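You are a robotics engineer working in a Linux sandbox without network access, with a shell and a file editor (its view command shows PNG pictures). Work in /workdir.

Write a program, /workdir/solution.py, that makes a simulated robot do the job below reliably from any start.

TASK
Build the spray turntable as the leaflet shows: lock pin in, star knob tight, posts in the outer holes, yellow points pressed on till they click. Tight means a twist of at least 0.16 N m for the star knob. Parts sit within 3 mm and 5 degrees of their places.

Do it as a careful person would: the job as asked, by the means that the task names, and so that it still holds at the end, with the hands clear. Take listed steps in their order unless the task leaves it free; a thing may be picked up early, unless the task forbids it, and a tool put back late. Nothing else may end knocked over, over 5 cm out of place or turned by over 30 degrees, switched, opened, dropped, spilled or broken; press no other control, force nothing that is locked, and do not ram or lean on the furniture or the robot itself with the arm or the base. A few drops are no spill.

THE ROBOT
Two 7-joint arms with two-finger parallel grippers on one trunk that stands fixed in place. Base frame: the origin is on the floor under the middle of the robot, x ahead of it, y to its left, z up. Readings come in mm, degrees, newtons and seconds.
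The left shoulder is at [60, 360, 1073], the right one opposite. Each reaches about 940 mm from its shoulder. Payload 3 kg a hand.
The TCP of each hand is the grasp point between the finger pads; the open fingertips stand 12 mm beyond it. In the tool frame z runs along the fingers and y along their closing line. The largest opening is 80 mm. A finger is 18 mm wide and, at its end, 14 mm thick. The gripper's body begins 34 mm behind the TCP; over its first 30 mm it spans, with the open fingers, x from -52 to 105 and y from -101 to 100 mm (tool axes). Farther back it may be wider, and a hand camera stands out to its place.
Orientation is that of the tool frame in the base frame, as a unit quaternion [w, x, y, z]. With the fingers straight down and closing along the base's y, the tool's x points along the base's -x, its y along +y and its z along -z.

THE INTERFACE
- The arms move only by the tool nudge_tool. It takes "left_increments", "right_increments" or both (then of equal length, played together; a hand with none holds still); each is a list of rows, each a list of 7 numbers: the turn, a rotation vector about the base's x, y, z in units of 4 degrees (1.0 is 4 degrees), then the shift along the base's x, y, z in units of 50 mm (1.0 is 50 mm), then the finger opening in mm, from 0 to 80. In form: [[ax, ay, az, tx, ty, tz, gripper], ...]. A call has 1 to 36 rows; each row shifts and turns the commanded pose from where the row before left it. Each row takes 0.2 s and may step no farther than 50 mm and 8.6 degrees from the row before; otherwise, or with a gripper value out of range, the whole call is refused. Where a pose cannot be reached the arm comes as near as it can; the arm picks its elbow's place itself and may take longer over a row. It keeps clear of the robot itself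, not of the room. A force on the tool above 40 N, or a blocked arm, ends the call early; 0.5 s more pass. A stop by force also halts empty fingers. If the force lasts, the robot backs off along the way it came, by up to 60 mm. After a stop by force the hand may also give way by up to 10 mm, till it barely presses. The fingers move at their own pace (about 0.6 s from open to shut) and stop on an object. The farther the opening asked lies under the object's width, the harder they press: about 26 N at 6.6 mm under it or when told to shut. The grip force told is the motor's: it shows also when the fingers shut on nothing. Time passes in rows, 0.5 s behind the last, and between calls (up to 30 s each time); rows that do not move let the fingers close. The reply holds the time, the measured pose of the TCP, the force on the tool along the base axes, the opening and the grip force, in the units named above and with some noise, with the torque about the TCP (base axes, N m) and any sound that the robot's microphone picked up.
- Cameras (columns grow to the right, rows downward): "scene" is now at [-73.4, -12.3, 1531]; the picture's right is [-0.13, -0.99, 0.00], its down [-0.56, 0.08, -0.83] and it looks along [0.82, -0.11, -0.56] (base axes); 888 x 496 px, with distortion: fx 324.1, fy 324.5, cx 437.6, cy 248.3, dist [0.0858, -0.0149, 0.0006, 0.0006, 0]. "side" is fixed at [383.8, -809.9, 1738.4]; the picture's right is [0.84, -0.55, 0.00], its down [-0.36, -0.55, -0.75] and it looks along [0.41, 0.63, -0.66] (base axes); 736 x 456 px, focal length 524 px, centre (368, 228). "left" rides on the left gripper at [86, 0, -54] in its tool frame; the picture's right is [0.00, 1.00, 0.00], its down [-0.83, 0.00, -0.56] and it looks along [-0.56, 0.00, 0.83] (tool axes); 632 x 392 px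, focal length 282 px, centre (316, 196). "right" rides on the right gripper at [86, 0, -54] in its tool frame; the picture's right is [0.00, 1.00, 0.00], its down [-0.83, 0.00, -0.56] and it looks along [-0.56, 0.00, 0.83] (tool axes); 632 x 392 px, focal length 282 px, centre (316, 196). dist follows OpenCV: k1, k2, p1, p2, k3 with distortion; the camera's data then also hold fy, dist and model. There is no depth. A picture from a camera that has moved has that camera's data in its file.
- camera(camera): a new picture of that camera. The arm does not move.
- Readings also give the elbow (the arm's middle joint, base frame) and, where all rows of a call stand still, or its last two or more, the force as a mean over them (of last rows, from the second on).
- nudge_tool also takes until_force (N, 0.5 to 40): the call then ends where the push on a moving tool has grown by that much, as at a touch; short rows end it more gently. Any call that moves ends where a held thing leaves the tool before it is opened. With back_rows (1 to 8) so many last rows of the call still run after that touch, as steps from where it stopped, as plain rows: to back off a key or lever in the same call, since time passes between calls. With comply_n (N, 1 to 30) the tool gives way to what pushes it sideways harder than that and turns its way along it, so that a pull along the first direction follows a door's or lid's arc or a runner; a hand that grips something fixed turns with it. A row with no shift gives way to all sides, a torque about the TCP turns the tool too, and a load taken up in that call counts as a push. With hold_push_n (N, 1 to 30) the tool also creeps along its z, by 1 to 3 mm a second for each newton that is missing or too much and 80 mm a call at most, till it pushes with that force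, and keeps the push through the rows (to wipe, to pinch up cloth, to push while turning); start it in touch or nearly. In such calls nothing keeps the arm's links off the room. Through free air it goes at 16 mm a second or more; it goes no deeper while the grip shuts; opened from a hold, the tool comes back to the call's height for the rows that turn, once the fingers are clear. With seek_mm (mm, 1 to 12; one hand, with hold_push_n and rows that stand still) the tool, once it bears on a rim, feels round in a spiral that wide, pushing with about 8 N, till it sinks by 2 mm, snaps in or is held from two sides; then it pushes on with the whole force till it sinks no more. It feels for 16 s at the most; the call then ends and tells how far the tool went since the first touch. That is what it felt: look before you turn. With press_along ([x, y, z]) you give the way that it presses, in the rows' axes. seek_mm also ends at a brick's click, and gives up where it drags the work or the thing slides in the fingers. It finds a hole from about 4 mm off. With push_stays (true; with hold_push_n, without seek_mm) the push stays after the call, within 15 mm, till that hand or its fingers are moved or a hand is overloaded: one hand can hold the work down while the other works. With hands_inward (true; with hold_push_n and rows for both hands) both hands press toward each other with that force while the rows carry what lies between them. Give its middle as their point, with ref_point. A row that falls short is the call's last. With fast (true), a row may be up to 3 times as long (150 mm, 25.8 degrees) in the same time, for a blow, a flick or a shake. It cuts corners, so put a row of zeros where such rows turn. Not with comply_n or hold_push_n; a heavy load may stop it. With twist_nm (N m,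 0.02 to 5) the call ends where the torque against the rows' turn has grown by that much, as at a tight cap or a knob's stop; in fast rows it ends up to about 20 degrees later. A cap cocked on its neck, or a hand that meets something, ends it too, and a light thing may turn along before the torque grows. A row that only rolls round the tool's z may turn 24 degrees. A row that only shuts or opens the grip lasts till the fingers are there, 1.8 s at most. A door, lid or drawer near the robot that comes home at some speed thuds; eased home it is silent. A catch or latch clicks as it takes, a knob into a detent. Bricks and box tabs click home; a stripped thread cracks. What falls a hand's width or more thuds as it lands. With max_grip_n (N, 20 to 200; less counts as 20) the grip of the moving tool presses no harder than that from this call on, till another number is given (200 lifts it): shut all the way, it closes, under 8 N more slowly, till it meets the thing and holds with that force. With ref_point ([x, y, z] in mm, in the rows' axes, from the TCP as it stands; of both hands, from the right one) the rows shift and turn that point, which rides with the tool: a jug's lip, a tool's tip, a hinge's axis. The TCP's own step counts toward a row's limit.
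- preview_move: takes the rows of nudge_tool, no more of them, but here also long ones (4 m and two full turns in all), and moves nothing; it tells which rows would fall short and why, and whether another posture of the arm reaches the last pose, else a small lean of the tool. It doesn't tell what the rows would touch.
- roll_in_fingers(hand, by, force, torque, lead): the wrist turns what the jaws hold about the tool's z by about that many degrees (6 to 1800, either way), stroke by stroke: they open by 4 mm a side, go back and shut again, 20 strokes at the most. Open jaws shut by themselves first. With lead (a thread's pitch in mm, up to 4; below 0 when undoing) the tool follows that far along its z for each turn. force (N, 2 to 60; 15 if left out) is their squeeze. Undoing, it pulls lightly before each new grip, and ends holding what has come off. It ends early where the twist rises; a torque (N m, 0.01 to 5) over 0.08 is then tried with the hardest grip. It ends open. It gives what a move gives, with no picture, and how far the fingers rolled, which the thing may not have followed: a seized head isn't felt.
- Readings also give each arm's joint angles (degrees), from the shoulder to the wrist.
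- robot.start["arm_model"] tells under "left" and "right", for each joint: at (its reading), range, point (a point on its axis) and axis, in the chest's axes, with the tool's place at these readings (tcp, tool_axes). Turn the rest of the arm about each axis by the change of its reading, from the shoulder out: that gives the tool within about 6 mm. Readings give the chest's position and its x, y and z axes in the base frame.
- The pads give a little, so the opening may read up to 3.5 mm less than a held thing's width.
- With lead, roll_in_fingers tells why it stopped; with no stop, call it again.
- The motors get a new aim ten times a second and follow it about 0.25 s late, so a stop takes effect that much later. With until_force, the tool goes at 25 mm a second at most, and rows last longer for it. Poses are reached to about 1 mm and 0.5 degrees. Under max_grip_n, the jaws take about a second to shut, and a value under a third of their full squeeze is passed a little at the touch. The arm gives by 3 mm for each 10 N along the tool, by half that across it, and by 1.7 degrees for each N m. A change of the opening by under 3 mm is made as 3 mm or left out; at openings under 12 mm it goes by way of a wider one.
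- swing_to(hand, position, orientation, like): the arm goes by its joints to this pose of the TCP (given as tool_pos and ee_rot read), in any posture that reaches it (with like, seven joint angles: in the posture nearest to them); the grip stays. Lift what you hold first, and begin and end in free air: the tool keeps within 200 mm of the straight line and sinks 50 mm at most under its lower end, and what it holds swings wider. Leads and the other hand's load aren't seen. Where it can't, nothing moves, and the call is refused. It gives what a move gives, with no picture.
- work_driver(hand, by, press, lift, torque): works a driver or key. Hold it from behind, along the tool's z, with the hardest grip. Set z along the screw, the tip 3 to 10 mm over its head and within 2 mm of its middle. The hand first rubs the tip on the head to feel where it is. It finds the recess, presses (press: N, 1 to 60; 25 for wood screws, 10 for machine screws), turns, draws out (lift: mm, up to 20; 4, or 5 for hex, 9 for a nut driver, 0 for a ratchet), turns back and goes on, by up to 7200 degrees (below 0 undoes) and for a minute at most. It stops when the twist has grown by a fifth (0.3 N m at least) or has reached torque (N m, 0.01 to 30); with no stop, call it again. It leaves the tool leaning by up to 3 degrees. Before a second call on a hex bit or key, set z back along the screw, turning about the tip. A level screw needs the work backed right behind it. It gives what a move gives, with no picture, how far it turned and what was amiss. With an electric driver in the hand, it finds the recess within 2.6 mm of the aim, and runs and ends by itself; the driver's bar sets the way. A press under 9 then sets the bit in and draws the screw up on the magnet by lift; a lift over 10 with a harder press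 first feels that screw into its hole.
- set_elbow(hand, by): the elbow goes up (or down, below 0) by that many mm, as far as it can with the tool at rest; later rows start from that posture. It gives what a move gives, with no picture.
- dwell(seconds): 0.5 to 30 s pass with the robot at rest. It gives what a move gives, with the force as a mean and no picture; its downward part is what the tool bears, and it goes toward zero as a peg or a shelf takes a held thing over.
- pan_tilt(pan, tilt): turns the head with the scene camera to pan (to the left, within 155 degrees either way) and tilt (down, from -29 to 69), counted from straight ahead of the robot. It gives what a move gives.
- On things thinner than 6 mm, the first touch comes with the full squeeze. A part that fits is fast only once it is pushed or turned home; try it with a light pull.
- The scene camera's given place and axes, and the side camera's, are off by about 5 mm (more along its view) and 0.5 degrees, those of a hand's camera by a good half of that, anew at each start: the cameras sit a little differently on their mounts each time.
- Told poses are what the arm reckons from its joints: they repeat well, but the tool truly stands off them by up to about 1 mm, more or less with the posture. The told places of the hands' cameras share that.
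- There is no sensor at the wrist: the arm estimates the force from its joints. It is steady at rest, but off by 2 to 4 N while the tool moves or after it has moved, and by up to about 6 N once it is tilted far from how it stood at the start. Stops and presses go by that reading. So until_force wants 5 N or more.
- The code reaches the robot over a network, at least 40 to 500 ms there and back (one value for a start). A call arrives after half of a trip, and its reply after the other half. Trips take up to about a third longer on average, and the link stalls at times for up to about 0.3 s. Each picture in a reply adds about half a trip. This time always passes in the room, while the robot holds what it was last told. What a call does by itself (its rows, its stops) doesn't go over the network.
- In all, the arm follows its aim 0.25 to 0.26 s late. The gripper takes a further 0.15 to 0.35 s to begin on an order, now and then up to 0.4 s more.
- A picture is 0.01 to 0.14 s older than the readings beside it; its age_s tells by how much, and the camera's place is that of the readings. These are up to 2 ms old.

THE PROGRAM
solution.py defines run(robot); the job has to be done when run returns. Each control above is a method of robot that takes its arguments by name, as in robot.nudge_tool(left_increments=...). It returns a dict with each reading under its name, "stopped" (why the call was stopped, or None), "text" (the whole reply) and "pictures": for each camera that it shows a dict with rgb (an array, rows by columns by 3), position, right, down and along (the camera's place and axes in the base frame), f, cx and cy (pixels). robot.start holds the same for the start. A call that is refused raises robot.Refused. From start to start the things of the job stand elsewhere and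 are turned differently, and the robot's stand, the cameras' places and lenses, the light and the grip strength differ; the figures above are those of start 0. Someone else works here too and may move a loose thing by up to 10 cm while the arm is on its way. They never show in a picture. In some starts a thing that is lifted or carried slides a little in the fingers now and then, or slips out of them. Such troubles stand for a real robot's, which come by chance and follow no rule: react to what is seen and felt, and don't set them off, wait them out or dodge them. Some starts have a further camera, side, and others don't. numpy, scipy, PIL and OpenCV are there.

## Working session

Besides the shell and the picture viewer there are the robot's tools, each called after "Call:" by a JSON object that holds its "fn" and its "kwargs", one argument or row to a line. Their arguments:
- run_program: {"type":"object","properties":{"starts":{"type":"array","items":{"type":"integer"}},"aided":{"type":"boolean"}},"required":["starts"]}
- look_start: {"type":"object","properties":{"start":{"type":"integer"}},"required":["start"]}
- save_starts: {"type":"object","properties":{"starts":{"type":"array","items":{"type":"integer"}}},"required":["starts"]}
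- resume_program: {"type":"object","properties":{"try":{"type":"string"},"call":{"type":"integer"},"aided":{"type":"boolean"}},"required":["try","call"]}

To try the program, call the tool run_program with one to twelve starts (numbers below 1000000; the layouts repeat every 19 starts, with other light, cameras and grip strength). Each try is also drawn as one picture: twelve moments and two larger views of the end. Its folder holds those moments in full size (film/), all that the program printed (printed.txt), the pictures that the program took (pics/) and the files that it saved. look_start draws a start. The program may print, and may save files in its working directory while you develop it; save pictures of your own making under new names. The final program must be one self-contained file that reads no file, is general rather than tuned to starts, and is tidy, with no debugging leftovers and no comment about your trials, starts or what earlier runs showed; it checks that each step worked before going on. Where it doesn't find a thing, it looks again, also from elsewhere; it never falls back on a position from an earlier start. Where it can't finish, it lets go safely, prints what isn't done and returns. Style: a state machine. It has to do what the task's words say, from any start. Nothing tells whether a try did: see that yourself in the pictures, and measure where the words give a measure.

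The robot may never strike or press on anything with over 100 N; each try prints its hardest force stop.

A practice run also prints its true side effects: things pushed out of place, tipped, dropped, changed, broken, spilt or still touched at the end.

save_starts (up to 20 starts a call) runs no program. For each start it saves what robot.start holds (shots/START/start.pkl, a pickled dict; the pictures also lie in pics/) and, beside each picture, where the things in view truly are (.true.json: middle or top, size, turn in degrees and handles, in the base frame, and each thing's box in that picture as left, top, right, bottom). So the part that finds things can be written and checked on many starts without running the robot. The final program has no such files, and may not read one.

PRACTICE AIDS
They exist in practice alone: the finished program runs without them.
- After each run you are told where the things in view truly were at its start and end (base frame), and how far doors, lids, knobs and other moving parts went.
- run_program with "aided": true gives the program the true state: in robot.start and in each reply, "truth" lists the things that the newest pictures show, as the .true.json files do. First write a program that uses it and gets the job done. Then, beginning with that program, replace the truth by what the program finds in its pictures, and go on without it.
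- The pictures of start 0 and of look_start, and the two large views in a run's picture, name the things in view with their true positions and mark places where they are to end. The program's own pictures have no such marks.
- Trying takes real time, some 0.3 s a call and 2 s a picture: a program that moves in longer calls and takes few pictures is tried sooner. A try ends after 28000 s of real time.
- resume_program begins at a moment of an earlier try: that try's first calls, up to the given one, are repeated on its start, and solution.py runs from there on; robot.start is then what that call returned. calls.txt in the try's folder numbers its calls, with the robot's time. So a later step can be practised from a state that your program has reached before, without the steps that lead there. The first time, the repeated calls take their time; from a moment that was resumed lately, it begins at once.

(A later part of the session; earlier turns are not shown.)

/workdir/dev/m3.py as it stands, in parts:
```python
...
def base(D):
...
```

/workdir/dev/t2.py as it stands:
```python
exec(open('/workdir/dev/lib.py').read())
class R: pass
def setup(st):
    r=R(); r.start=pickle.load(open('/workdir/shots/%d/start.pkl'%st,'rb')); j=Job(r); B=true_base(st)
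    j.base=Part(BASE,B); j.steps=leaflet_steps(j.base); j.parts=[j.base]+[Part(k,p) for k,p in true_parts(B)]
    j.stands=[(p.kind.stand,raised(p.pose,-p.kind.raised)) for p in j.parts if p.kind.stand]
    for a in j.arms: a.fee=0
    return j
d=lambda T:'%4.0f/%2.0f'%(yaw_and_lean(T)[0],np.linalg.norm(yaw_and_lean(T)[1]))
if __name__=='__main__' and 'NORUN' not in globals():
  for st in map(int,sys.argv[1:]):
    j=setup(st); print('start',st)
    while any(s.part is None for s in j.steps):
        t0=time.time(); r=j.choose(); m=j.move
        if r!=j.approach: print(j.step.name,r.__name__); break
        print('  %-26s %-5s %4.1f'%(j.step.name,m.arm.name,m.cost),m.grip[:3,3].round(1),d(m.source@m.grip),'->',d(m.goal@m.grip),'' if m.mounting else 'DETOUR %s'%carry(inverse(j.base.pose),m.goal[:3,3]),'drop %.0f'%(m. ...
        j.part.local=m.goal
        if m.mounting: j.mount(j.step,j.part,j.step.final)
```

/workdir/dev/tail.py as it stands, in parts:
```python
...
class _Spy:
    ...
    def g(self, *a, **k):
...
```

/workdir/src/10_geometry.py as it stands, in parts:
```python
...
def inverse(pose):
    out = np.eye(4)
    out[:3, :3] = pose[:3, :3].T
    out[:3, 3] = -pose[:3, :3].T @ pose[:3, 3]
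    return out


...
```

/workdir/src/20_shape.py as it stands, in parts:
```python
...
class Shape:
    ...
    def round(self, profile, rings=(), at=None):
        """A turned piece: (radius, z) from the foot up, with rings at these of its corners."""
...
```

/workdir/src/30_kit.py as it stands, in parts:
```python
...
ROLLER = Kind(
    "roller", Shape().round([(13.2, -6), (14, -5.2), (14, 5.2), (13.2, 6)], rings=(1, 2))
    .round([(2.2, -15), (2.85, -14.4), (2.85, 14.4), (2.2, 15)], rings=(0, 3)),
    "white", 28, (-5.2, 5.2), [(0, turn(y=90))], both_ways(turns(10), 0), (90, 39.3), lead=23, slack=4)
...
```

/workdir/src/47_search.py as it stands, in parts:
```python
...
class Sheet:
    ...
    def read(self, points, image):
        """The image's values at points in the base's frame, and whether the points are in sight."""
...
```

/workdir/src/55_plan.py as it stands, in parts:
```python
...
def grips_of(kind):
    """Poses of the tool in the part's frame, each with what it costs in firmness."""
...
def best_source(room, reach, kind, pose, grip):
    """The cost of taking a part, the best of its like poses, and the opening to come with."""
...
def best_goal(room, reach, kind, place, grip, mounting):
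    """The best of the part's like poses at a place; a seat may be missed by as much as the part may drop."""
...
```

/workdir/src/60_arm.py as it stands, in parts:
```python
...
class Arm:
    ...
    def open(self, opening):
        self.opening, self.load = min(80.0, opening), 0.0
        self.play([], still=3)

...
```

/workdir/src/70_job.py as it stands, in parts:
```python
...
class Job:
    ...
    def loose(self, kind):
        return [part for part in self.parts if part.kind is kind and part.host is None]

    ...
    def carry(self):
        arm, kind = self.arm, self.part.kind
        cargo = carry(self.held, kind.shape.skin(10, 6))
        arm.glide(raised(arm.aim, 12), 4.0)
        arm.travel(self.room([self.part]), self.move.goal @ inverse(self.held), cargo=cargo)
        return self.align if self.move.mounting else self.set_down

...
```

```bash
cd /workdir && cat src/50_room.py src/60_arm.py src/35_hand.py
```

```text
# ----------------------------------------------------------------------------
# Room to move: heights over the bench, the arms' reach, and ways between poses
# ----------------------------------------------------------------------------

BOARD_X, BOARD_Y = (-145, 215), (-430, 430)
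LEAFLET = Shape().prism([(131, 0), (305, 0), (305, 314), (280, 314), (131, 60)], (-210, 210), turn(x=90))
OUT_OF_REACH = 50.0


class Room:
    """The height of the things on the bench, as a grid in the base's frame."""
    CELL = 1.5
    CORNER = np.array([-330.0, -660.0])
    COUNT = (500, 880)

    def __init__(self, bench, things):
        self.bench = bench
        x, y = (self.CORNER[i] + self.CELL * np.arange(self.COUNT[i]) for i in (0, 1))
        self.cells = np.stack(np.broadcast_arrays(x[:, None], y, 0.0), -1)
        off_board = np.maximum(np.abs(y) - BOARD_Y[1] - 15, x[:, None] - BOARD_X[1] - 15)
        self.heights = np.where(off_board > 80, 160, np.maximum(0.4 * off_board, 0)).astype(np.float32)
        self.heights[x < BOARD_X[0] - 30] = 0
        for shape, pose in things:
            for solid in Shape().add(shape, inverse(bench) @ pose, edges=False).solids:
                self._stack(*solid)
        self.padded = cv2.dilate(self.heights, np.ones((7, 7)))

    def _stack(self, normals, offsets, corners):
        low = np.maximum((corners.min(0)[:2] - self.CORNER) // self.CELL, 0).astype(int)
        high = np.maximum((corners.max(0)[:2] - self.CORNER) // self.CELL + 2, 0).astype(int)
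        patch = np.s_[low[0]:high[0], low[1]:high[1]]
        feet = self.cells[patch]
        tops = spans(normals, offsets, feet.reshape(-1, 3), 2)[1]
        self.heights[patch] = np.fmax(self.heights[patch], tops.reshape(feet.shape[:2]))

    def lift(self, poses, points, padded=False):
        """How far each pose has to rise for the points to be clear; below 0 where they are."""
        local = (inverse(self.bench) @ np.reshape(poses, (-1, 4, 4))).astype(np.float32)
        places = local[:, :3, :3] @ points.T.astype(np.float32) + local[:, :3, 3:]
        i, j = (np.clip(((places[:, k] - self.CORNER[k]) / self.CELL + 0.5).astype(int), 0, self.COUNT[k] - 1)
                for k in (0, 1))
        return ((self.padded if padded else self.heights)[i, j] - places[:, 2]).max(1)


class Reach:
    """How hard it is for an arm to hold its tool at poses, from a model of its wrist."""
    TOOL_LENGTH, WRIST_OFFSET = 207.0, 88.0

    def __init__(self, model, chest):
        self.shoulder = chest + model["point"][0]
        self.roll_range = model["range"][6]
        self.roll_sense = math.copysign(1, np.dot(model["axis"][6], model["tool_axes"][2]))

    def roll(self, poses):
        """The last joint's angle, and the place of the wrist."""
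        poses = np.reshape(poses, (-1, 4, 4))
        x, z = poses[:, :3, 0], poses[:, :3, 2]
        flange = poses[:, :3, 3] - self.TOOL_LENGTH * z
        back = self.shoulder - flange
        back = unit(back - z * (back * z).sum(1, keepdims=True))
        angle = self.roll_sense * np.degrees(np.arctan2((np.cross(back, x) * z).sum(1), (back * x).sum(1)))
        middle = np.mean(self.roll_range)
        return wrap(angle - middle) + middle, flange + self.WRIST_OFFSET * back

    def strain(self, poses, level):
        poses = np.reshape(poses, (-1, 4, 4))
        roll, wrist = self.roll(poses)
        stretch = np.linalg.norm(wrist - self.shoulder, axis=1)
        spare = np.minimum(roll - self.roll_range[0], self.roll_range[1] - roll)
        lean = np.degrees(np.arccos(np.clip(-poses[:, 2, 2], -1, 1)))
        beyond = np.max([stretch - 708, 235 - stretch, 14 - spare, lean - 56, level + 110 - wrist[:, 2]], axis=0)
        cost = (np.maximum(stretch - 660, 0) / 30) ** 2 + (np.maximum(310 - stretch, 0) / 40) ** 2
        cost += (np.maximum(50 - spare, 0) / 30) ** 2 + (roll / 200) ** 2 + (lean / 20) ** 2 + lean / 40
        return cost + (beyond > 0) * (OUT_OF_REACH + beyond)


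def leaning(yaw, lean):
    """The tool turned by yaw and then leant by a level rotation vector."""
    return turn(lean[0], lean[1]) @ turn(z=yaw) @ DOWN


def yaw_and_lean(tool):
    axis = np.cross(-UP, tool[:3, 2])
    lean = unit(axis) * math.degrees(math.atan2(np.linalg.norm(axis), -tool[2, 2]))
    return yaw_of(turn(*-lean) @ tool @ DOWN), lean


def route(room, reach, start, end, points):
    """Poses that lead from above start to above end, with the points clear of the room."""
    (yaw, lean), (end_yaw, end_lean) = yaw_and_lean(start), yaw_and_lean(end)
    a, b = start[:3, 3], end[:3, 3]
    inward = unit((reach.shoulder - (a + b) / 2) * (1, 1, 0))
    short_way = wrap(end_yaw - yaw)
    options = []
    for swing, bow in itertools.product((short_way, short_way - math.copysign(360, short_way)), (0, 70, 150, -70)):
        length = max(np.linalg.norm(b - a) + 2 * abs(bow), 3 * abs(swing), 3 * np.linalg.norm(end_lean - lean))
        t = np.linspace(0, 1, int(length / 12) + 2)
        poses = np.array([leaning(yaw + s * swing, lean + s * (end_lean - lean)) for s in t])
        poses[:, :3, 3] = a + t[:, None] * (b - a) + np.sin(math.pi * t)[:, None] * bow * inward
        z = poses[:, 2, 3] + np.maximum(room.lift(poses, points, padded=True), 0)
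        z = (z - 0.8 * length * np.abs(t - t[:, None])).max(1)
        poses[:, 2, 3] = np.minimum(np.maximum.accumulate(z), np.maximum.accumulate(z[::-1])[::-1])
        cost = reach.strain(poses, room.bench[2, 3]).max() + length / 200 + z.max() / 60
        options.append((cost, poses))
    return min(options, key=lambda option: option[0])[1]


def viewpoints(reach, room, target, yaw, distance):
    """The easiest pose from which the hand's camera sees a point past the fingers, and its cost."""
    out = heading(target - reach.shoulder)
    poses, costs = [], []
    for swing, lean, farther in itertools.product((0, 25, -25, 50, -50), range(-20, 41, 10), (0, 40, 80)):
        tool = leaning(yaw + swing, lean * toward(out - 90))
        seen = carry(CAMERA, (distance + farther) * unit([0, -0.15, 1]))
        tool[:3, 3] = target - tool[:3, :3] @ seen
        poses.append(tool)
        costs.append(abs(swing) / 20 + farther / 40)
    costs = np.array(costs) + reach.strain(poses, room.bench[2, 3])
    low = np.array(poses)[:, 2, 3] < room.bench[2, 3] + 150
    costs += OUT_OF_REACH * (low | (room.lift(poses, hand_points(80, 20, 20)) > 0))
    return poses[costs.argmin()], costs.min()
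# ----------------------------------------------------------------------------
# An arm
# ----------------------------------------------------------------------------

class Trouble(Exception):
    """Something did not work; the text says what was seen or felt."""


def between(start, end, step, degrees=8.0):
    """The poses after start on the straight way to end."""
    length, angle = np.linalg.norm(end[:3, 3] - start[:3, 3]), np.linalg.norm(rotation_between(start, end))
    count = math.ceil(max(length / step, angle / degrees, 1e-6))
    return [blend(start, end, (i + 1) / count) for i in range(count)]


class Arm:
    def __init__(self, robot, name):
        self.robot, self.name, self.readings = robot, name, robot.start
        self.reach = Reach(robot.start["arm_model"][name], np.array(robot.start["chest position"], float))
        self.aim = self.tool
        self.opening = min(80.0, self.width)
        self.mount = None
        self.fee = 2.0
        self.load = 0.0

    def reading(self, key):
        return np.array(self.readings[f"{self.name}_{key}"], float)

    @property
    def tool(self):
        pose = shift(*self.reading("tool_pos"))
        pose[:3, :3] = Rotation.from_quat(np.roll(self.reading("ee_rot"), -1)).as_matrix()
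        return pose

    @property
    def width(self):
        return float(self.reading("width"))

    def heard(self, sound):
        return any(line.startswith("heard") and sound in line for line in self.readings["text"].splitlines())

    def play(self, poses, still=0, **options):
        """Runs through the poses; returns why it stopped early, or None. Unasked stops are trouble."""
        poses = [self.aim, *poses]
        poses += poses[-1:] * still
        for first in range(0, len(poses) - 1, 36):
            some = poses[first:first + 37]
            rows = [np.r_[rotation_between(a, b) / 4, (b - a)[:3, 3] / 50, self.opening].tolist()
                    for a, b in zip(some, some[1:])]
            self.readings = self.robot.nudge_tool(**{f"{self.name}_increments": rows}, **options)
            stop = self.readings["stopped"]
            self.aim = self.tool if stop or "hold_push_n" in options else some[-1]
            if self.load and (self.width < self.load - 6 or "left the tool" in (stop or "")):
                self.load = 0.0
                raise Trouble("the part has left the fingers")
            if stop and not options:
                raise Trouble(stop)
            if stop:
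                return stop
        return None

    def glide(self, pose, step=15.0, still=0, **options):
        return self.play(between(self.aim, pose, step), still, **options)

    def settle(self, pose, tolerance=0.35):
        """Goes to a pose and takes out what the arm lags behind it."""
        self.glide(pose, still=1)
        for _ in range(4):
            miss, angle = pose[:3, 3] - self.tool[:3, 3], rotation_between(self.tool, pose)
            if np.linalg.norm(miss * (1, 1, 0.6)) < tolerance and np.linalg.norm(angle) < 0.6:
                return
            if np.linalg.norm(miss) > 20 or np.linalg.norm(angle) > 7:
                break
            self.aim = blend(pose, self.tool, 0.6 if np.linalg.norm(miss) < 3 else 1.0)
            self.play([pose], still=1)
        if np.linalg.norm(pose[:3, 3] - self.tool[:3, 3]) > 2:
            self.aim = self.tool
            raise Trouble(f"the {self.name} arm did not reach its pose")

    def travel(self, room, end, opening=None, cargo=np.zeros((0, 3))):
        """Rises, and crosses to the lowest clear pose at or above the end."""
        openings = {round(self.width / 4) * 4, round((opening or self.width) / 4) * 4}
        points = np.vstack([hand_points(width, 8, 10) for width in openings] + [cargo])
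        way = route(room, self.reach, self.aim, end, points)
        self.glide(way[0], 12.0)
        self.opening = self.opening if opening is None else opening
        way = list(way[:-1:2]) + [way[-1]]
        self.play([pose for a, b in zip(way, way[1:]) for pose in between(a, b, 36.0, 8.4)], still=1)
        if np.linalg.norm((self.tool - self.aim)[:3, 3]) > 4:
            self.settle(way[-1], 2.0)

    def open(self, opening):
        self.opening, self.load = min(80.0, opening), 0.0
        self.play([], still=3)

    def shut(self, expected):
        """Grips; it is trouble if the fingers stop far from the expected width."""
        self.opening = 0.0
        self.play([], still=4)
        if not expected - 4 < self.width < expected + 2.5:
            raise Trouble(f"the fingers stopped at {self.width:.1f} mm, not at {expected:.0f}")
        self.load = self.width

    def look(self):
        view = View(self.robot.camera(camera=self.name)["pictures"][self.name], self.mount)
        view.tool = view.told @ inverse(CAMERA)
        view.blind.add(fingers_shape(self.width - 1, tips=10), inverse(view.pose) @ view.tool, edges=False)
        return view
# ----------------------------------------------------------------------------
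# The hand, in the tool's frame
# ----------------------------------------------------------------------------

CAMERA = shift(86, 0, -54.5) @ turn(y=-34.25) @ turn(z=90)
SIDEWAYS = np.array([[0.0, 0, 1, 0], [1, 0, 0, 0], [0, 1, 0, 0], [0, 0, 0, 1]])


def fingers_shape(opening, tips=8.85):
    """The fingers, with the edges that the hand's camera sees of them."""
    shape = Shape()
    for side in (SAME, turn(z=180)):
        at = side @ shift(y=opening / 2) @ SIDEWAYS
        shape.prism([(0, -6.3), (15.5, -6.3), (14.2, tips), (0, tips)], (-9, 9), at)
        shape.prism([(13, -18), (25, -20), (15.5, -6.3), (8, -6.3)], (-9, 9), at)
        shape.prism([(10, -34), (26, -34), (25, -18), (10, -18)], (-10, 10), at)
    edges = [((9, 1.5, 8.85), (9, 14.2, 8.85)), ((9, 9.2, 8.85), (9, 9.3, -5.3)), ((9, 14.2, 7.8), (9, 14.3, -5.3)),
             ((-8.4, 1.5, -6.3), (-8.4, 8, -6.3)), ((-8.4, 8, -6.3), (9, 8.1, -6.3)),
             ((9, 15.5, -6.3), (9, 24.5, -20)), ((-8.4, 8, -7.3), (-8.4, 12.5, -16))]
    for side, ends in itertools.product((1, -1), edges):
        shape.line(*[(x, side * (opening / 2 + y), z) for x, y, z in ends])
    return shape


def body_shape():
    shape = Shape().prism([(-31, -100), (31, -100), (20, -34), (-20, -34)], (-101, 101), turn(x=90))
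    shape.box((-52, -30), (-16, 16), (-82, -44), edges=False).box((77, 109), (-14, 14), (-82, -50), edges=False)
    shape.box((25, 78), (-8, 8), (-100, -65), edges=False)
    return shape.round([(52, -250), (48, -100)])


@functools.lru_cache(maxsize=None)
def hand_points(opening, finger_margin, body_margin):
    fingers = fingers_shape(opening, tips=12).skin(finger_margin, 4)
    fine, coarse = body_shape().skin(body_margin, 4.5), body_shape().skin(body_margin, 10)
    return np.vstack([fingers, fine[fine[:, 2] > -46], coarse[coarse[:, 2] <= -46]]).astype(np.float32)
```

```bash
cd /workdir && cat src/45_finding.py src/47_search.py
```

```text
# ----------------------------------------------------------------------------
# Finding things
# ----------------------------------------------------------------------------

# Bounds on log brightness, log red/green and log blue/green, counted from the board's.
COLOURS = {
    "white": ((0.2, 9), (-0.3, -0.07), (0.1, 0.32)),
    "steel": ((-0.45, 9), (-0.25, -0.04), (0.08, 0.3)),
    "black": ((-9, -0.3), (-0.2, 0.03), (0.06, 0.32)),
    "bronze": ((-9, 9), (0.2, 9), (-9, -0.2)),
    "red": ((-9, 9), (0.42, 9), (-0.1, 9)),
    "yellow": ((-9, 9), (-0.15, 0.17), (-9, -0.42)),
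    "beech": ((0.27, 9), (-0.11, 0.07), (-0.1, 0.1)),
    "walnut": ((-9, 9), (0.045, 0.36), (-0.33, 0.17)),
}
LEVEL = (3, 3, 0.01, 0.01, 0.01, 4)
FINE, WIDE = (3, 2, 2, 1.5), (8, 6, 4, 3, 2, 2)


def colours_of(view):
    logs = np.log(cv2.GaussianBlur(view.rgb, (0, 0), 0.8) + 6)
    return np.dstack([logs.mean(2), logs[..., 0] - logs[..., 1], logs[..., 2] - logs[..., 1]])


def merged(things, frame=SAME, edges=False):
    """One shape, in the frame, from (shape, pose) pairs."""
    whole = Shape()
    for shape, pose in things:
        whole.add(shape, inverse(frame) @ pose, edges)
    return whole


def refine(views, shape, pose, spread, around=(), frame=None, reaches=WIDE, starts=((0, 0, 0, 0, 0, 0),)):
    """The pose fitted to the pictures and the share of its edges seen; spread and starts count in the frame."""
    corners = carry(pose, shape.corners())
    middle = (corners.min(0) + corners.max(0)) / 2
    frame = shift(*middle) if frame is None else frame
    local, screen = inverse(frame) @ pose, merged(around)
    sights = []
    for view in views:
        back = inverse(view.pose)
        near = screen.near_line(view.pose[:3, 3], middle, np.linalg.norm(corners - middle, axis=1).max() + 10)
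        sights.append((view, shape, lambda v, to=back @ frame: to @ twist(v) @ local, [(near, back)]))
    if len(starts) > 5:
        starts = sorted(starts, key=lambda start: -fit(sights, start, spread, reaches[:1])[2])[:3]
    values, share, _ = max((fit(sights, start, spread, reaches) for start in starts), key=lambda result: result[2])
    return frame @ twist(values) @ local, share


def base_guesses(view):
    """Poses of the base that blue discs with a red spot suggest."""
    _, red, blue = np.moveaxis(colours_of(view), 2, 0)
    eye = view.pose[:3, 3]
    for bound in (-0.1, 0.05, 0.2, 0.35):
        mask = cv2.morphologyEx(np.uint8(blue - red > bound), cv2.MORPH_OPEN, np.ones((3, 3)))
        for contour in cv2.findContours(mask, cv2.RETR_EXTERNAL, cv2.CHAIN_APPROX_SIMPLE)[0]:
            hull = cv2.convexHull(contour)
            if cv2.contourArea(contour) < 300:
                continue
            within = cv2.fillConvexPoly(np.zeros_like(mask), hull, 1) > 0
            redness = np.where(within, red - np.median(red[within]), 0)
            flat = view.on_level(np.argwhere(within)[:, ::-1], eye[2] - 1)
            radii = 2 * np.sqrt(np.linalg.eigvalsh(np.cov(flat[:, :2].T)))
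            if redness.max() < 0.45 or radii[0] < 0.7 * radii[1]:
                continue
            middle = eye + (flat.mean(0) - eye) * BASE_RADIUS / radii[0]
            spot = np.argwhere(redness > 0.75 * redness.max()).mean(0)[::-1]
            socket = view.on_level(spot, middle[2] + 15) - middle
            if 40 < np.linalg.norm(socket[:2]) < 105 and 0 < middle[2] and np.linalg.norm(middle - eye) < 2000:
                yield shift(*(middle - UP * BASE_TOP)) @ turn(z=heading(socket) - 225)


def spot_base(view):
    """The best pose of the base in one picture and the share of its edges seen, or None."""
    fits = [refine([view], BASE.shape, guess, (20, 20, 20, 0.01, 0.01, 10), starts=grid(rz=(-8, 0, 8)))
            for guess in base_guesses(view)]
    return max((found for found in fits if found[1] > 0.45), key=lambda found: found[1], default=None)


def calibrate(shots, base):
    """A hand camera's mount and the base's pose, from (view, opening) pairs that show the base and the fingers."""
    def in_hand(v):
        return inverse(CAMERA @ twist(v[:6]))

    fingers = [(view, fingers_shape(opening), in_hand, ()) for view, opening in shots]
    spread = [3, 3, 4, 0.01, 0.01, 0.01]
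    rough = max((fit(fingers, start, spread, (10, 7, 4, 2)) for start in grid((-2.5, 2.5), (-2.5, 2.5), (-4, 4))),
                key=lambda result: result[1])[0]
    for view, _ in shots:
        view.pose = view.told @ twist(rough)
    base, _ = refine([view for view, _ in shots], BASE.shape, base, (9, 9, 9, 0.01, 0.01, 4), reaches=(14, 10) + WIDE)
    sights = [(view, BASE.shape, lambda v, told=view.told: inverse(told @ twist(v[:6])) @ nudged(base, *v[6:]), ())
              for view, _ in shots]
    values, share, _ = fit(sights + fingers, [*rough, 0, 0, 0, 0], [2, 2, 2, 0.5, 0.5, 0.5, 3, 3, 3, 2], (4, 3) + FINE)
    return twist(values[:6]), nudged(base, *values[6:]), share


# ----------------------------------------------------------------------------
# Searching the bench for loose parts, however they lie
# ----------------------------------------------------------------------------

@dataclass
class Find:
    score: float
    pose: np.ndarray
    on_stand: bool = False


@functools.lru_cache(maxsize=None)
def probes(kind, on_stand):
    """Points just under a part's skin, counted from its middle, at which its colour should show."""
    points = kind.shape.skin(-1.0, 2.0 if kind.size < 50 else 5.0)
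    points = points[~kind.shape.contains(points, -1.6)]
    if on_stand:
        points = points[points[:, 2] + kind.raised > kind.stand.corners()[:, 2].max()]
    return np.float32(np.random.default_rng(0).permutation(points)[:140] - kind.middle)


def on_board(points):
    """1 on the board, and less off it, where other things stand about."""
    x, y = points[..., 0], np.abs(points[..., 1])
    return np.clip(1 - np.max([BOARD_X[0] + 20 - x, x - BOARD_X[1] + 20, y - BOARD_Y[1] + 10], axis=0) / 60, 0.65, 1)


class Sheet:
    """A picture with its colours counted from the board's, and the height of what is known to stand in it."""

    def __init__(self, view, bench):
        self.view, self.bench = view, bench
        self.to_camera = np.float32(inverse(view.pose) @ bench)
        self.tops = np.full(view.size[::-1], -99, np.float32)
        self.taken = np.zeros(view.size[::-1], bool)
        self.blind = cv2.dilate(np.uint8(view.silhouette(view.blind, view.pose)), np.ones((5, 5))) > 0
        self.blind |= view.silhouette(LEAFLET, bench)
        colours = colours_of(view)
        bare = view.silhouette(Shape().box((BOARD_X[0] + 10, 120), BOARD_Y, (-1, 0)), bench)
        bare &= ~self.blind & ~view.silhouette(Shape().round([(100, 0), (100, 50)]), bench)
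        self.colours = colours - np.median(colours[bare if bare.any() else ~self.blind], axis=0)
        self.likeness = None

    def cover(self, shape, pose):
        for solid in shape.solids:
            piece = Shape().solid(*solid)
            inside = self.view.silhouette(piece, pose)
            self.tops[inside] = np.maximum(self.tops[inside], carry(inverse(self.bench) @ pose, solid[2])[:, 2].max())

    def tint(self, colour, known):
        """Marks where the colour shows, apart from known things that may show it too."""
        low, high = np.array(COLOURS[colour], np.float32).T
        margins = np.minimum(self.colours - low, high - self.colours) / np.float32([0.15, 0.04, 0.05])
        self.likeness = np.clip(0.5 + margins, 0, 1).prod(2)
        for shape, pose in known:
            inside = self.view.silhouette(shape, pose)
            if inside.any() and self.likeness[inside].mean() > 0.25:
                self.likeness[cv2.dilate(np.uint8(inside), np.ones((3, 3))) > 0] = 0

    def spill(self, shape, pose):
        """The colour's values just outside a shape's outline."""
        inside = np.uint8(self.view.silhouette(shape, pose))
        border = cv2.dilate(inside, np.ones((13, 13))) > cv2.dilate(inside, np.ones((5, 5)))
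        return self.likeness[border & ~self.blind]

    def read(self, points, image):
        """The image's values at points in the base's frame, and whether the points are in sight."""
        pixels = self.view.pixels(points @ self.to_camera[:3, :3].T + self.to_camera[:3, 3])
        column, row = np.moveaxis(np.clip(pixels + 0.5, 0, self.view.size - 1).astype(int), -1, 0)
        values = image[row, column]
        hidden = self.blind[row, column] | (self.tops[row, column] > points[..., 2] + 3) & (values < 0.5)
        return values, self.view.inside(pixels, 0) & ~hidden


class Search:
    """Finds parts by their colour in several pictures, and then by their edges."""
    SURE, LIKELY = 0.42, 0.27
    LEVELS = (8, 20, 34, 48, 64, 82, 100, 120)
    FREE = (3, 3, 3, 5, 5, 5)

    def __init__(self, views, bench, known):
        self.bench, self.known = bench, []
        self.sheets = [Sheet(view, bench) for view in views]
        self.random = np.random.default_rng(0)
        x, y = np.arange(BOARD_X[0] - 50, BOARD_X[1] + 80, 4), np.arange(BOARD_Y[0] - 120, BOARD_Y[1] + 120, 4)
        self.cells = np.float32(np.stack(np.meshgrid(x, y, self.LEVELS), -1).reshape(-1, 3))
        for thing in known:
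            self.know(*thing)

    def know(self, shape, pose):
        self.known.append((shape, pose))
        for sheet in self.sheets if shape is not LEAFLET else ():
            sheet.cover(shape, pose)

    def tint(self, kind):
        for sheet in self.sheets:
            sheet.tint(kind.colour, [thing for thing in self.known if thing[0] is not LEAFLET])

    def spots(self, kind):
        """Points of the base's frame that show the part's colour from all sides, the likeliest first."""
        total, count = 0, 0.4
        for sheet in self.sheets:
            blurred = cv2.GaussianBlur(sheet.likeness, (0, 0), kind.width / 4 * (3 if kind is PLATTER else 1))
            values, seen = sheet.read(self.cells, blurred)
            total, count = total + np.sqrt(values) * seen, count + seen
        strength = (total / count) ** 2 * (count > 1) * on_board(self.cells) ** 2 * (1 - self.cells[:, 2] / 400)
        while strength.max() > 0.1:
            spot = self.cells[strength.argmax()]
            yield spot
            strength[np.linalg.norm((self.cells - spot) * (1, 1, 0.3), axis=1) < max(kind.width, 0.6 * kind.size)] = 0

    def shows(self, point):
        """Whether two pictures show a point of the robot's frame, and its surroundings, in the open."""
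        around = carry(inverse(self.bench), point) + [(0, 0, 5), (20, 0, 5), (-20, 0, 5), (0, 20, 5), (0, -20, 5)]
        return sum(sheet.read(around, sheet.tops * 0)[1].all() for sheet in self.sheets) > 1

    def best_sheets(self, point):
        seeing = [sheet for sheet in self.sheets if sheet.read(point[None], sheet.likeness)[1][0]]
        return sorted(seeing, key=lambda sheet: np.linalg.norm(carry(sheet.to_camera, point)))[:3]

    @staticmethod
    def fill(sheets, points):
        """How much of each set of points shows the colour."""
        total, count = 0.0, 0.15 * points.shape[-2]
        for sheet in sheets:
            values, seen = sheet.read(points, sheet.likeness)
            total, count = total + (values * seen).sum(-1), count + seen.sum(-1)
        return total / count

    def climb(self, sheets, kind, poses, spread, on_stand):
        """Lets poses in the base's frame wander to where the part's colour is; returns the best few."""
        points = probes(kind, on_stand)
        poses = np.array(poses) @ shift(*kind.middle)
        for scale in np.geomspace(1, 0.1, 14):
            steps = self.random.normal(size=(len(poses), 14, 6)) * spread * scale
            steps[:, 0] = 0
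            tried = np.repeat(poses[:, None], 14, 1)
            turns_ = Rotation.from_rotvec(steps[..., 3:].reshape(-1, 3), degrees=True).as_matrix()
            tried[..., :3, :3] = turns_.reshape(-1, 14, 3, 3) @ tried[..., :3, :3]
            tried[..., :3, 3] += steps[..., :3]
            placed = points @ np.float32(tried[..., :3, :3]).swapaxes(-1, -2) + np.float32(tried[..., None, :3, 3])
            fills = self.fill(sheets, placed) * on_board(placed[..., ::10, :]).mean(-1) + np.minimum(placed[..., 2].min(-1), 0) / 20
            poses, fills = tried[np.arange(len(poses)), fills.argmax(1)], fills.max(1)
            keep = np.argsort(-fills)[:len(poses) if scale > 0.5 else 10]
            poses, fills = poses[keep], fills[keep]
        best = []
        for pose, fill in zip(poses @ shift(*-kind.middle), fills):
            if all(not alike(kind, pose, other, 6, 25) for _, other in best):
                best.append((fill, pose))
        return best[:2]

    def judge(self, sheets, kind, pose, on_stand=False, free=False, doubts=True):
        """Fits a pose in the robot's frame to the edges, and scores it by edges and colour."""
        views = [sheet.view for sheet in sheets]
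        around = self.known + ([(kind.stand, raised(pose, -kind.raised))] if on_stand else [])
        spread = self.FREE if free else LEVEL
        pose, share = refine(views, kind.shape, pose, spread, around, reaches=(8, 5, 3, 2))
        if doubts and len(kind.doubts) > 1 and share > 0.15:
            pose, _ = refine(views, kind.shape, pose, (3, 0.01, 0.01, 0.01, 0.01, 4), around, pose, (5, 3), kind.doubts)
            pose, share = refine(views, kind.shape, pose, spread, around, reaches=(4, 3, 2))
        middle = pose @ shift(*kind.middle)
        skin, shown = carry(middle, probes(kind, False)), carry(inverse(self.bench) @ middle, probes(kind, on_stand))
        fill = self.fill(sheets, shown)
        in_sight = np.any([sheet.read(shown, sheet.likeness)[1] for sheet in sheets], axis=0).mean()
        spill = np.concatenate([sheet.spill(kind.shape, pose) for sheet in sheets] + [[0]]).mean()
        others = merged(thing for thing in self.known if thing[0] is not kind.stand)
        borne = not free or skin[:, 2].min() < self.bench[2, 3] + 5 or merged(self.known).contains(skin, 6).any()
        score = share * min(1.0, fill / 0.5) * min(1.0, 1.15 - spill, 0.25 + in_sight) * on_board(shown).mean()
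        score *= (others.contains(skin, -2).mean() < 0.15) * (1 if borne else 0.6) * (0.85 if free else 1)
        DEBUG2.append((kind.name, round(score, 2), round(share, 2), round(float(fill), 2), round(spill, 2), borne, free, on_stand, shown.mean(0), round(lean_of(pose))))
        return Find(score, pose, on_stand)

    def examine(self, kind, spot, free):
        """The best account of a coloured spot: a part on its stand or lying on the board, or else in any pose."""
        sheets, long = self.best_sheets(spot), kind.size > 100
        swing = 600 / max(kind.size, 25)

        def starts(attitudes):
            for attitude, slide in itertools.product(attitudes, (-0.7, -0.35, 0, 0.35, 0.7) if long else (0,)):
                upright = abs(attitude[2, 2]) > 0.99
                for yaw in range(0, 180, 15) if long else (0,) if upright else range(0, 360, 45):
                    pose = turn(z=yaw) @ attitude
                    offset = spot - carry(pose, kind.middle + (slide * kind.size, 0, 0))
                    yield shift(*offset * (1, 1, free)) @ pose

        if free:
            attitudes = kind.rests if kind.size > 50 else [turn(x=lean) for lean in range(0, 181, 45)]
            families = [([attitude], (6, 6, 9, swing, swing, swing), False) for attitude in attitudes]
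        else:
            families = [([shift(z=kind.raised)], (8, 8, 0, 0, 0, 0), True)] if kind.stand else []
            families += [([rest], (8, 8, 0, 0, 0, swing), False) for rest in kind.rests]
        best = Find(0.0, SAME)
        guesses = [(*guess, on_stand) for attitudes, spread, on_stand in families if sheets
                   for guess in self.climb(sheets, kind, list(starts(attitudes)), np.array(spread), on_stand)]
        for fill, pose, on_stand in guesses:
            if fill > max(0.2, 0.75 * max(guess[0] for guess in guesses)) and (free or best.score < 0.7):
                found = self.judge(sheets, kind, self.bench @ pose, on_stand, free)
                best = max(best, found, key=lambda find: find.score)
        return best

    def accept(self, kind, find):
        self.know(kind.shape, find.pose)
        if find.on_stand:
            self.know(kind.stand, raised(find.pose, -kind.raised))

    def confirm(self, kind, pose, free=False):
        """The part near a pose where it was before, or None."""
        self.tint(kind)
        sheets = self.best_sheets(carry(inverse(self.bench) @ pose, kind.middle))
        if not sheets:
            return None
        found = self.judge(sheets, kind, pose, free=free, doubts=kind is KNOB and free)
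        return found if found.score > (self.LIKELY if free else self.SURE) else None

    def find(self, kind, count):
        """Up to count finds; they count as known from then on."""
        finds, unsure = [], []
        for free in (False, True):
            tried = []
            while len(finds) < count and len(tried) < count + 2:
                self.tint(kind)
                spots = (spot for spot in self.spots(kind) if all(gap(shift(*spot), old) > 15 for old in tried))
                spot = next(spots, None)
                if spot is None:
                    break
                tried.append(shift(*spot))
                found = self.examine(kind, spot, free)
                DEBUG.append((kind.name, spot, found))
                (finds if found.score > self.SURE else unsure).append(found)
                if found.score > self.SURE:
                    self.accept(kind, found)
        for found in sorted(unsure, key=lambda find: -find.score):
            apart = all(not alike(kind, found.pose, other.pose, kind.width, 180) for other in finds)
            if len(finds) < count and found.score > self.LIKELY and apart:
                finds.append(found)
                self.accept(kind, found)
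        return finds
DEBUG2=[]
DEBUG=[]
```

```bash
cd /workdir && cat dev/lib.py dev/tail.py dev/build.py dev/log.sh; cat > dev/t7.py <<'EOF'
NORUN=1
exec(open('/workdir/dev/t2.py').read())
st=int(sys.argv[1])
j=setup(st)
step=j.steps[0]
print('grips',[(round(c,1),g[:3,3].round(1).tolist()) for c,g in grips_of(ROLLER)])
for part in j.loose(ROLLER):
    room=j.room([part])
    for arm in j.arms:
        print(arm.name,'part',carry(inverse(j.base.pose),part.middle).round())
        print(' src',[round(best_source(room,arm.reach,ROLLER,part.pose,g)[0]) for c,g in grips_of(ROLLER)])
        print(' goal',[round(best_goal(room,arm.reach,ROLLER,step.place,g,True)[0]) for c,g in grips_of(ROLLER)])
    break
EOF
python3 dev/t7.py 11
```

```text
import pickle,sys,glob,json,time,os
for f in sorted(glob.glob('/workdir/src/*.py')): exec(compile(open(f).read(),f,'exec'))
np.set_printoptions(precision=2,suppress=True,linewidth=170)
def overlay(view, items, sc=4, pad=15, rot=True, crop=True, colours=None):
    im=cv2.resize(view.rgb[:,:,::-1].astype(np.uint8),None,fx=sc,fy=sc,interpolation=cv2.INTER_CUBIC)
    allp=[np.zeros((0,2))]
    for i,(shape,pose) in enumerate(items):
        _,px,_=visible_edges(view,shape,inverse(view.pose)@pose,limit=5000)
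        allp.append(px)
        for p in px[::1 if sc>2 else 2]:
            q=np.round((p+0.5)*sc-0.5).astype(int); im[q[1],q[0]:q[0]+(2 if sc>2 else 1)]=colours[i] if colours else (0,255,0)
    allp=np.vstack(allp)
    if len(allp) and crop:
        lo=(np.maximum(allp.min(0)-pad,0)*sc).astype(int); hi=((allp.max(0)+pad)*sc).astype(int)
        im=im[lo[1]:hi[1],lo[0]:hi[0]]
    return np.ascontiguousarray(im[::-1,::-1]) if rot else im
def sheet(name,ims,W=1800):
    rows=[];cur=[];w=0
    for i in ims:
        if i.shape[1]>W: i=i[:,:W]
        if w+i.shape[1]>W and cur: rows.append(cur);cur=[];w=0
        cur.append(i);w+=i.shape[1]
    rows.append(cur);out=[]
    for r in rows:
        H=max(i.shape[0] for i in r); m=np.hstack([np.pad(i,((0,H-i.shape[0]),(0,0),(0,0))) for i in r]); out.append(m)
    W=max(m.shape[1] for m in out)
    cv2.imwrite(f'/workdir/pics/{name}.png',np.vstack([np.pad(m,((0,0),(0,W-m.shape[1]),(0,0))) for m in out]))
LAYOUT={1:(605,-35),4:(605,-35),0:(755,-85),5:(755,-85),8:(755,-85),11:(755,-35),13:(755,-35),6:(705,-85),15:(705,-85),18:(705,-85),12:(705,-35),7:(655,-85),17:(655,-85),16:(655,15),3:(605,15),9:(605,-85),10:(605,-135),14:(605,-135)}
def true_base(start):
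    k=start%19
    return shift(296.8,-558.3,976)@turn(z=-45) if k==2 else shift(*LAYOUT[k],976)
def true_parts(B):
    L=[(ROLLER,shift(-80,y,14)@turn(y=90)) for y in (211,269,327,385)]
    L+=[(BUSHING,shift(-10,385)),(PLATTER,shift(125,315)),(PIN,shift(-10,200,1)),(LONG_ARM,shift(50,-395)),(SHORT_ARM,shift(15,-335)),(WASHER,shift(-10,327,7)),(KNOB,shift(-10,262)@turn(z=90))]
    L+=[(POST,shift(-85+56*i,-275,1)) for i in range(4)]+[(CONE,shift(-85+56*i,-212)) for i in range(4)]
    return [(k,B@p) for k,p in L]
def loadv(f):
    d=pickle.load(open(f,'rb')); p=dict(d['pic']); p['rgb']=cv2.imdecode(p['rgb'],1); v=View(p,d['mount']); v.tool=v.told@inverse(CAMERA)
    v.blind.add(fingers_shape(d['width']-1,tips=10),inverse(v.pose)@v.tool,edges=False); return v,d
def show(v,sc=1): return cv2.resize(np.ascontiguousarray(v.rgb[::-1,::-1,::-1]).astype(np.uint8),None,fx=sc,fy=sc,interpolation=cv2.INTER_CUBIC)


# ======== development harness ========
import pickle, time as _time, os as _os
np.set_printoptions(precision=2, suppress=True, linewidth=200)
_KNOWN = ('time', 'left_', 'right_', 'chest', 'head pan', 'left joints', 'right joints', 'truth')
class _Spy:
    def __init__(s, robot): s.r = robot; s.start = robot.start; s.Refused = robot.Refused; s.n = 0; s.truth = robot.start.get('truth'); s.job = None; s.t = 0; s.pics = 0
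    def __getattr__(s, name):
        f = getattr(s.r, name)
        def call(**kw):
            rep = f(**kw); s.n += 1
            s.t = rep.get('time', s.t)
            if rep.get('truth'): s.truth = rep['truth']
            if name == 'camera':
                p = dict(rep['pictures'][kw['camera']]); p['rgb'] = cv2.imencode('.png', p['rgb'])[1]
                j = s.job; a = j.arm
                pickle.dump({'pic': p, 'truth': rep.get('truth'), 'mount': a and a.mount, 'width': a and a.width, 'held': j.held, 'kind': j.part and j.part.kind.name, 'state': s.state, 'step': j.step and j.step.name,
                             'parts': [(q.kind.name, q.pose) for q in j.parts]}, open('v%03d.pkl' % s.n, 'wb'))
                print('      pic', s.n)
            elif name != 'preview_move':
                extra = [l for l in rep['text'].split('\n') if l and not l.startswith(_KNOWN) and not l.startswith('stops so far')]
                if extra:
                    h = 'left' if 'left_increments' in kw or kw.get('hand') == 'left' else 'right'
                    print('      #%d' % s.n, [k for k in kw if 'incr' not in k], [e[:170] for e in extra], rep[h + '_tool_pos'], rep[h + '_contact_force'])
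            return rep
        return call
_NAMES = {'roller': 'nylon roller', 'bushing': 'bronze bushing', 'platter': 'platter', 'lock pin': 'lock pin', 'long arm': 'long arm', 'short arm': 'short arm', 'washer': 'thick washer', 'star knob': 'star knob', 'post': 'riser post', 'point': 'cone point'}
def _err(spy, kind, pose):
    if not spy.truth: return ''
    c = carry(pose, kind.middle); T = [t for t in spy.truth if t['name'] == _NAMES.get(kind.name)]
    if not T: return 'err ?'
    t = min(T, key=lambda t: np.linalg.norm(c - t['centre']))
    return 'err %s tilt %s' % (c - t['centre'], t.get('tilt'))
def _vec(T): return np.r_[T[:3, 3], np.degrees(Rotation.from_matrix(T[:3, :3]).as_rotvec())]
def _wrap_state(name):
    f = getattr(Job, name)
    def g(self, *a, **k):
        spy = self.robot; spy.state = name; t0 = _time.process_time()
        if name in ('choose', 'survey'): _dump(self, name)
        old = list(self.parts)
        r = f(self, *a, **k)
        msg = ''
        if name == 'survey':
            msg = '\n' + '\n'.join('    %s %s lean %.0f %s' % (p.kind.name, carry(inverse(self.base.pose) @ p.pose, p.kind.middle), lean_of(p.pose), _err(spy, p.kind, p.pose)) for p in self.parts if p.host is None and p not in old)
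            msg += '\n  SEARCH ' + '; '.join('%s %.2f' % (n, f.score) for n, _, f in DEBUG) + ' missing ' + str([k.name for k in KINDS if self.missing(k)]); DEBUG.clear()
            msg += '\n    base %s yaw %.2f ' % (self.base.pose[:3, 3], yaw_of(self.base.pose)) + ' '.join('%s %s' % (a.name, _vec(a.mount)) for a in self.arms if a.mount is not None)
        if name == 'choose' and self.part is not None and r == self.approach:
            m = self.move; d = lambda T: 'yaw %.0f lean %.0f' % (yaw_and_lean(T)[0], np.linalg.norm(yaw_and_lean(T)[1]))
            msg = '== %s: %s cost %.1f grip %s %s -> %s mounting %s' % (self.step.name, m.arm.name, m.cost, m.grip[:3, 3], d(m.source @ m.grip), d(m.goal @ m.grip), m.mounting)
        if name == 'approach': msg = _err(spy, self.part.kind, self.part.pose)
        if name == 'grasp': msg = 'w %.1f gf %.0f q %s' % (self.arm.width, self.arm.reading('gripper_force'), self.arm.reading('joint angles').round())
        if name in ('align', 'insert') and self.held is not None:
            msg = 'inhand %s seat %s' % (_vec(self.held @ self.move.grip), self.seat[:3, 3] - self.step.place[:3, 3])
            if name == 'insert': msg += ' at %s q %s' % ((self.arm.tool @ self.held)[:3, 3] - self.goal[:3, 3], self.arm.reading('joint angles').round())
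        print('[%d t%.0f c%.1f] %s %s' % (spy.n, spy.t, _time.process_time() - t0, name, msg))
        return r
    g.__name__ = name
    setattr(Job, name, g)
for _n in STATES: _wrap_state(_n)
_refine = refine
def refine(views, shape, pose, spread, *a, **k):
    r = _refine(views, shape, pose, spread, *a, **k)
    import sys
    who = sys._getframe(1).f_code.co_name
    if who in ('sight_host', 'sight_held', 'approach', 'verify'):
        D = r[0] @ inverse(pose); print('      %s q%.2f d %s r %s' % (who, r[1], r[0][:3, 3] - pose[:3, 3], _vec(D)[3:]))
    return r
def _dump(j, name):
    idx = lambda p: None if p is None else j.parts.index(p)
    pickle.dump({'parts': [(p.kind.name, p.local, idx(p.host)) for p in j.parts], 'steps': [idx(s.part) for s in j.steps], 'stands': [(next(k.name for k in KINDS if k.stand is s), p) for s, p in j.stands],
                 'arms': [(a.mount, a.fee) for a in j.arms], 'arm': j.arm and j.arms.index(j.arm), 'surveys': j.surveys, 'state': name, 'spot': j.spot, 'step': j.step and j.steps.index(j.step), 'secured': [s.secured for s in j.steps]}, open('%s%03d.pkl' % ('s' if name == 'choose' else 'u', j.robot.n), 'wb'))
def _load(j, f):
    d = pickle.load(open(f, 'rb')); K = {k.name: k for k in KINDS + (BASE,)}
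    j.parts = [Part(K[n], l) for n, l, _ in d['parts']]
    for p, (_, _, h) in zip(j.parts, d['parts']): p.host = None if h is None else j.parts[h]
    j.base = j.parts[0]; j.steps = leaflet_steps(j.base)
    for s, i in zip(j.steps, d['steps']): s.part = None if i is None else j.parts[i]
    j.stands = [(K[n].stand, p) for n, p in d['stands']]
    for a, (m, fee) in zip(j.arms, d['arms']): a.mount, a.fee = m, fee
    j.arm = None if d['arm'] is None else j.arms[d['arm']]; j.surveys = d['surveys']; j.spot = d.get('spot'); j.step = None if d.get('step') is None else j.steps[d['step']]
    for s, c in zip(j.steps, d.get('secured', ())): s.secured = c
    return d.get('state', 'choose')
def run(robot):
    spy = _Spy(robot)
    if RESUME and 'arm_model' not in robot.start:
        robot.start['arm_model'] = pickle.load(open('/workdir/shots/0/start.pkl', 'rb'))['arm_model']
    job = Job(spy); spy.job = job
    if RESUME:
        job.find_base = getattr(job, _load(job, RESUME)); spy.n = int(_os.path.basename(RESUME)[1:-4])
    import io, contextlib
    job.run()
import sys,glob
# build.py final | dev [resume.pkl] [extra.py]
src='\n\n'.join(open(f).read().rstrip('\n')+'\n' for f in sorted(glob.glob('/workdir/src/*.py')))
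if sys.argv[1]=='dev':
    res=[a for a in sys.argv[2:] if a.endswith('.pkl')]
    src+="\nRESUME=%r\nSTATES=[n for n in 'find_base survey choose approach grasp carry align insert tighten click set_down release verify inspect recover put_away drag finish'.split() if hasattr(Job,n)]\n"%('/workdir/'+res[0] if res else None)
    src+=open('/workdir/dev/tail.py').read()
    for a in sys.argv[2:]:
        if a.endswith('.py'): src+='\n'+open(a).read()
open('/workdir/solution.py','w').write(src); compile(src,'solution.py','exec'); print(len(src.splitlines()),'lines')
#!/bin/bash
# log.sh run [pattern-from] [lines]
awk -v p="${2:-.}" '$0~p{f=1} f' runs/$1/printed.txt | grep -v "^      pic\|^    [a-z ]* \[" | sed -e "s/the commanded pose now lies.*got//; s/the commanded pose is now the measured one//; s/the force on the tool changed by as much as was asked/TOUCH/; s/it sank and bears again, or is held from two sides/SANK/; s/the torque grew by the amount asked/TWIST/; s/stopped in //; s/\['hold_push_n', 'seek_mm', 'press_along'\]/SEEK/; s/\['until_force'\]//; s/tool went since the first touch//" | cut -c1-190 | head -${3:-60}
grips [(0.0, [0.0, 0.0, 0.0]), (0.1, [0.0, 0.0, 0.0]), (0.1, [0.0, 0.0, 0.0]), (0.2, [0.0, 0.0, 0.0]), (0.2, [0.0, 0.0, 0.0]), (0.3, [0.0, 0.0, 0.0]), (0.3, [0.0, 0.0, 0.0]), (0.4, [0.0, 0.0, 0.0]), (0.4, [0.0, 0.0, 0.0]), (0.5, [0.0, 0.0, 0.0]), (0.5, [0.0, 0.0, 0.0]), (0.6, [0.0, 0.0, 0.0]), (0.6, [0.0, 0.0, 0.0]), (0.7, [0.0, 0.0, 0.0]), (0.7, [0.0, 0.0, 0.0]), (0.8, [3.0, 0.0, 0.0]), (0.8, [0.0, 0.0, 0.0]), (0.8, [0.0, 0.0, 0.0]), (0.8, [3.0, 0.0, 0.5]), (0.8, [3.0, 0.0, -0.5]), (0.9, [2.8, 0.0, 1.0]), (0.9, [2.8, 0.0, -1.0]), (1.1, [2.6, 0.0, 1.5]), (1.1, [2.6, 0.0, -1.5]), (1.1, [2.3, 0.0, 1.9]), (1.1, [2.3, 0.0, -1.9]), (1.2, [1.9, 0.0, 2.3]), (1.2,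 [1.9, 0.0, -2.3]), (1.4, [1.5, 0.0, 2.6]), (1.4, [1.5, 0.0, -2.6]), (1.4, [5.5, 0.0, 0.0]), (1.4, [1.0, 0.0, 2.8]), (1.4, [1.0, 0.0, -2.8]), (1.5, [5.4, 0.0, 1.0]), (1.5, [5.4, 0.0, -1.0]), (1.6, [0.5, 0.0, 3.0]), (1.6, [0.5, 0.0, -3.0]), (1.6, [5.2, 0.0, 1.9]), (1.6, [5.2, 0.0, -1.9]), (np.float64(1.7), [4.8, 0.0, -2.7]), (np.float64(1.8), [4.8, 0.0, 2.8]), (np.float64(1.9), [4.2, 0.0, 3.5]), (np.float64(1.9), [4.2, 0.0, -3.5]), (np.float64(2.1), [3.5, 0.0, -4.2]), (np.float64(2.2), [3.5, 0.0, 4.2]), (np.float64(2.3), [2.8, 0.0, 4.8]), (np.float64(2.3), [2.8, 0.0, -4.8]), (np.float64(2.4), [1.9, 0.0, -5.2]), (np.float64(2.5), [1.0, 0.0, -5.4]), (np.float64(2.5), [1.9, 0.0, 5.2]), (np.float64(2.6), [1.0, 0.0, 5.4]), (np.float64(5.1), [1.4, 0.0, -7.9]), (np.float64(5.2), [4.0, 0.0, -6.9]), (np.float64(5.3), [2.7, 0.0, 7.5]), (np.float64(5.3), [2.7, 0.0, -7.5]), (np.float64(5.4), [1.4, 0.0, 7.9]), (np.float64(5.4), [5.1, 0.0, -6.1]), (np.float64(5.5), [4.0, 0.0, 6.9]), (np.float64(5.6), [6.1, 0.0, -5.1]), (np.float64(5.7), [5.1, 0.0, 6.1]), (np.float64(6.0), [6.1, 0.0, 5.1]), (np.float64(6.6), [6.9, 0.0, -4.0]), (np.float64(7.0), [6.9, 0.0, 4.0]), (np.float64(8.6), [7.5, 0.0, -2.7]), (np.float64(9.1), [7.5, 0.0, 2.7]), (np.float64(11.0), [8.0, 0.0, 0.0]), (np.float64(11.1), [7.9, 0.0, 1.4]), (np.float64(11.1), [7.9, 0.0, -1.4])]
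left part [-80. 211.  14.]
 src [1, 2, 2, 54, 54, 55, 56, 57, 58, 74, 75, 105, 105, 130, 130, 0, 140, 140, 1, 1, 2, 3, 5, 5, 57, 7, 73, 73, 104, 104, 0, 129, 129, 1, 1, 139, 140, 2, 2, 4, 4, 57, 6, 72, 71, 102, 103, 128, 139, 128, 139, 139, 102, 127, 127, 139, 70, 101, 6, 70, 57, 4, 4, 2, 2, 0, 1, 1]
 goal [107, 58, 58, 54, 55, 54, 55, 55, 56, 58, 58, 76, 77, 104, 104, 107, 124, 124, 58, 58, 54, 55, 54, 54, 55, 56, 58, 58, 75, 75, 107, 103, 103, 58, 58, 123, 124, 54, 55, 54, 54, 55, 56, 58, 58, 74, 74, 102, 123, 102, 123, 123, 73, 101, 101, 123, 58, 73, 56, 58, 55, 54, 54, 55, 54, 107, 57, 58]
right part [-80. 211.  14.]
 src [56, 54, 55, 54, 55, 55, 56, 57, 57, 60, 60, 82, 82, 109, 110, 56, 134, 134, 54, 55, 3, 4, 5, 5, 57, 7, 60, 10, 80, 81, 56, 108, 109, 6, 7, 134, 134, 3, 3, 4, 4, 57, 6, 10, 60, 79, 79, 108, 133, 107, 133, 133, 78, 107, 107, 133, 8, 78, 5, 60, 57, 3, 4, 3, 3, 56, 3, 3]
 goal [60, 54, 55, 52, 53, 53, 54, 55, 56, 58, 58, 81, 81, 108, 108, 60, 126, 127, 54, 55, 52, 53, 53, 54, 55, 56, 58, 58, 80, 80, 60, 107, 107, 54, 55, 126, 126, 52, 53, 54, 53, 55, 56, 58, 58, 78, 79, 107, 126, 106, 126, 125, 78, 105, 106, 125, 58, 77, 56, 58, 55, 54, 53, 53, 52, 60, 54, 55]
```

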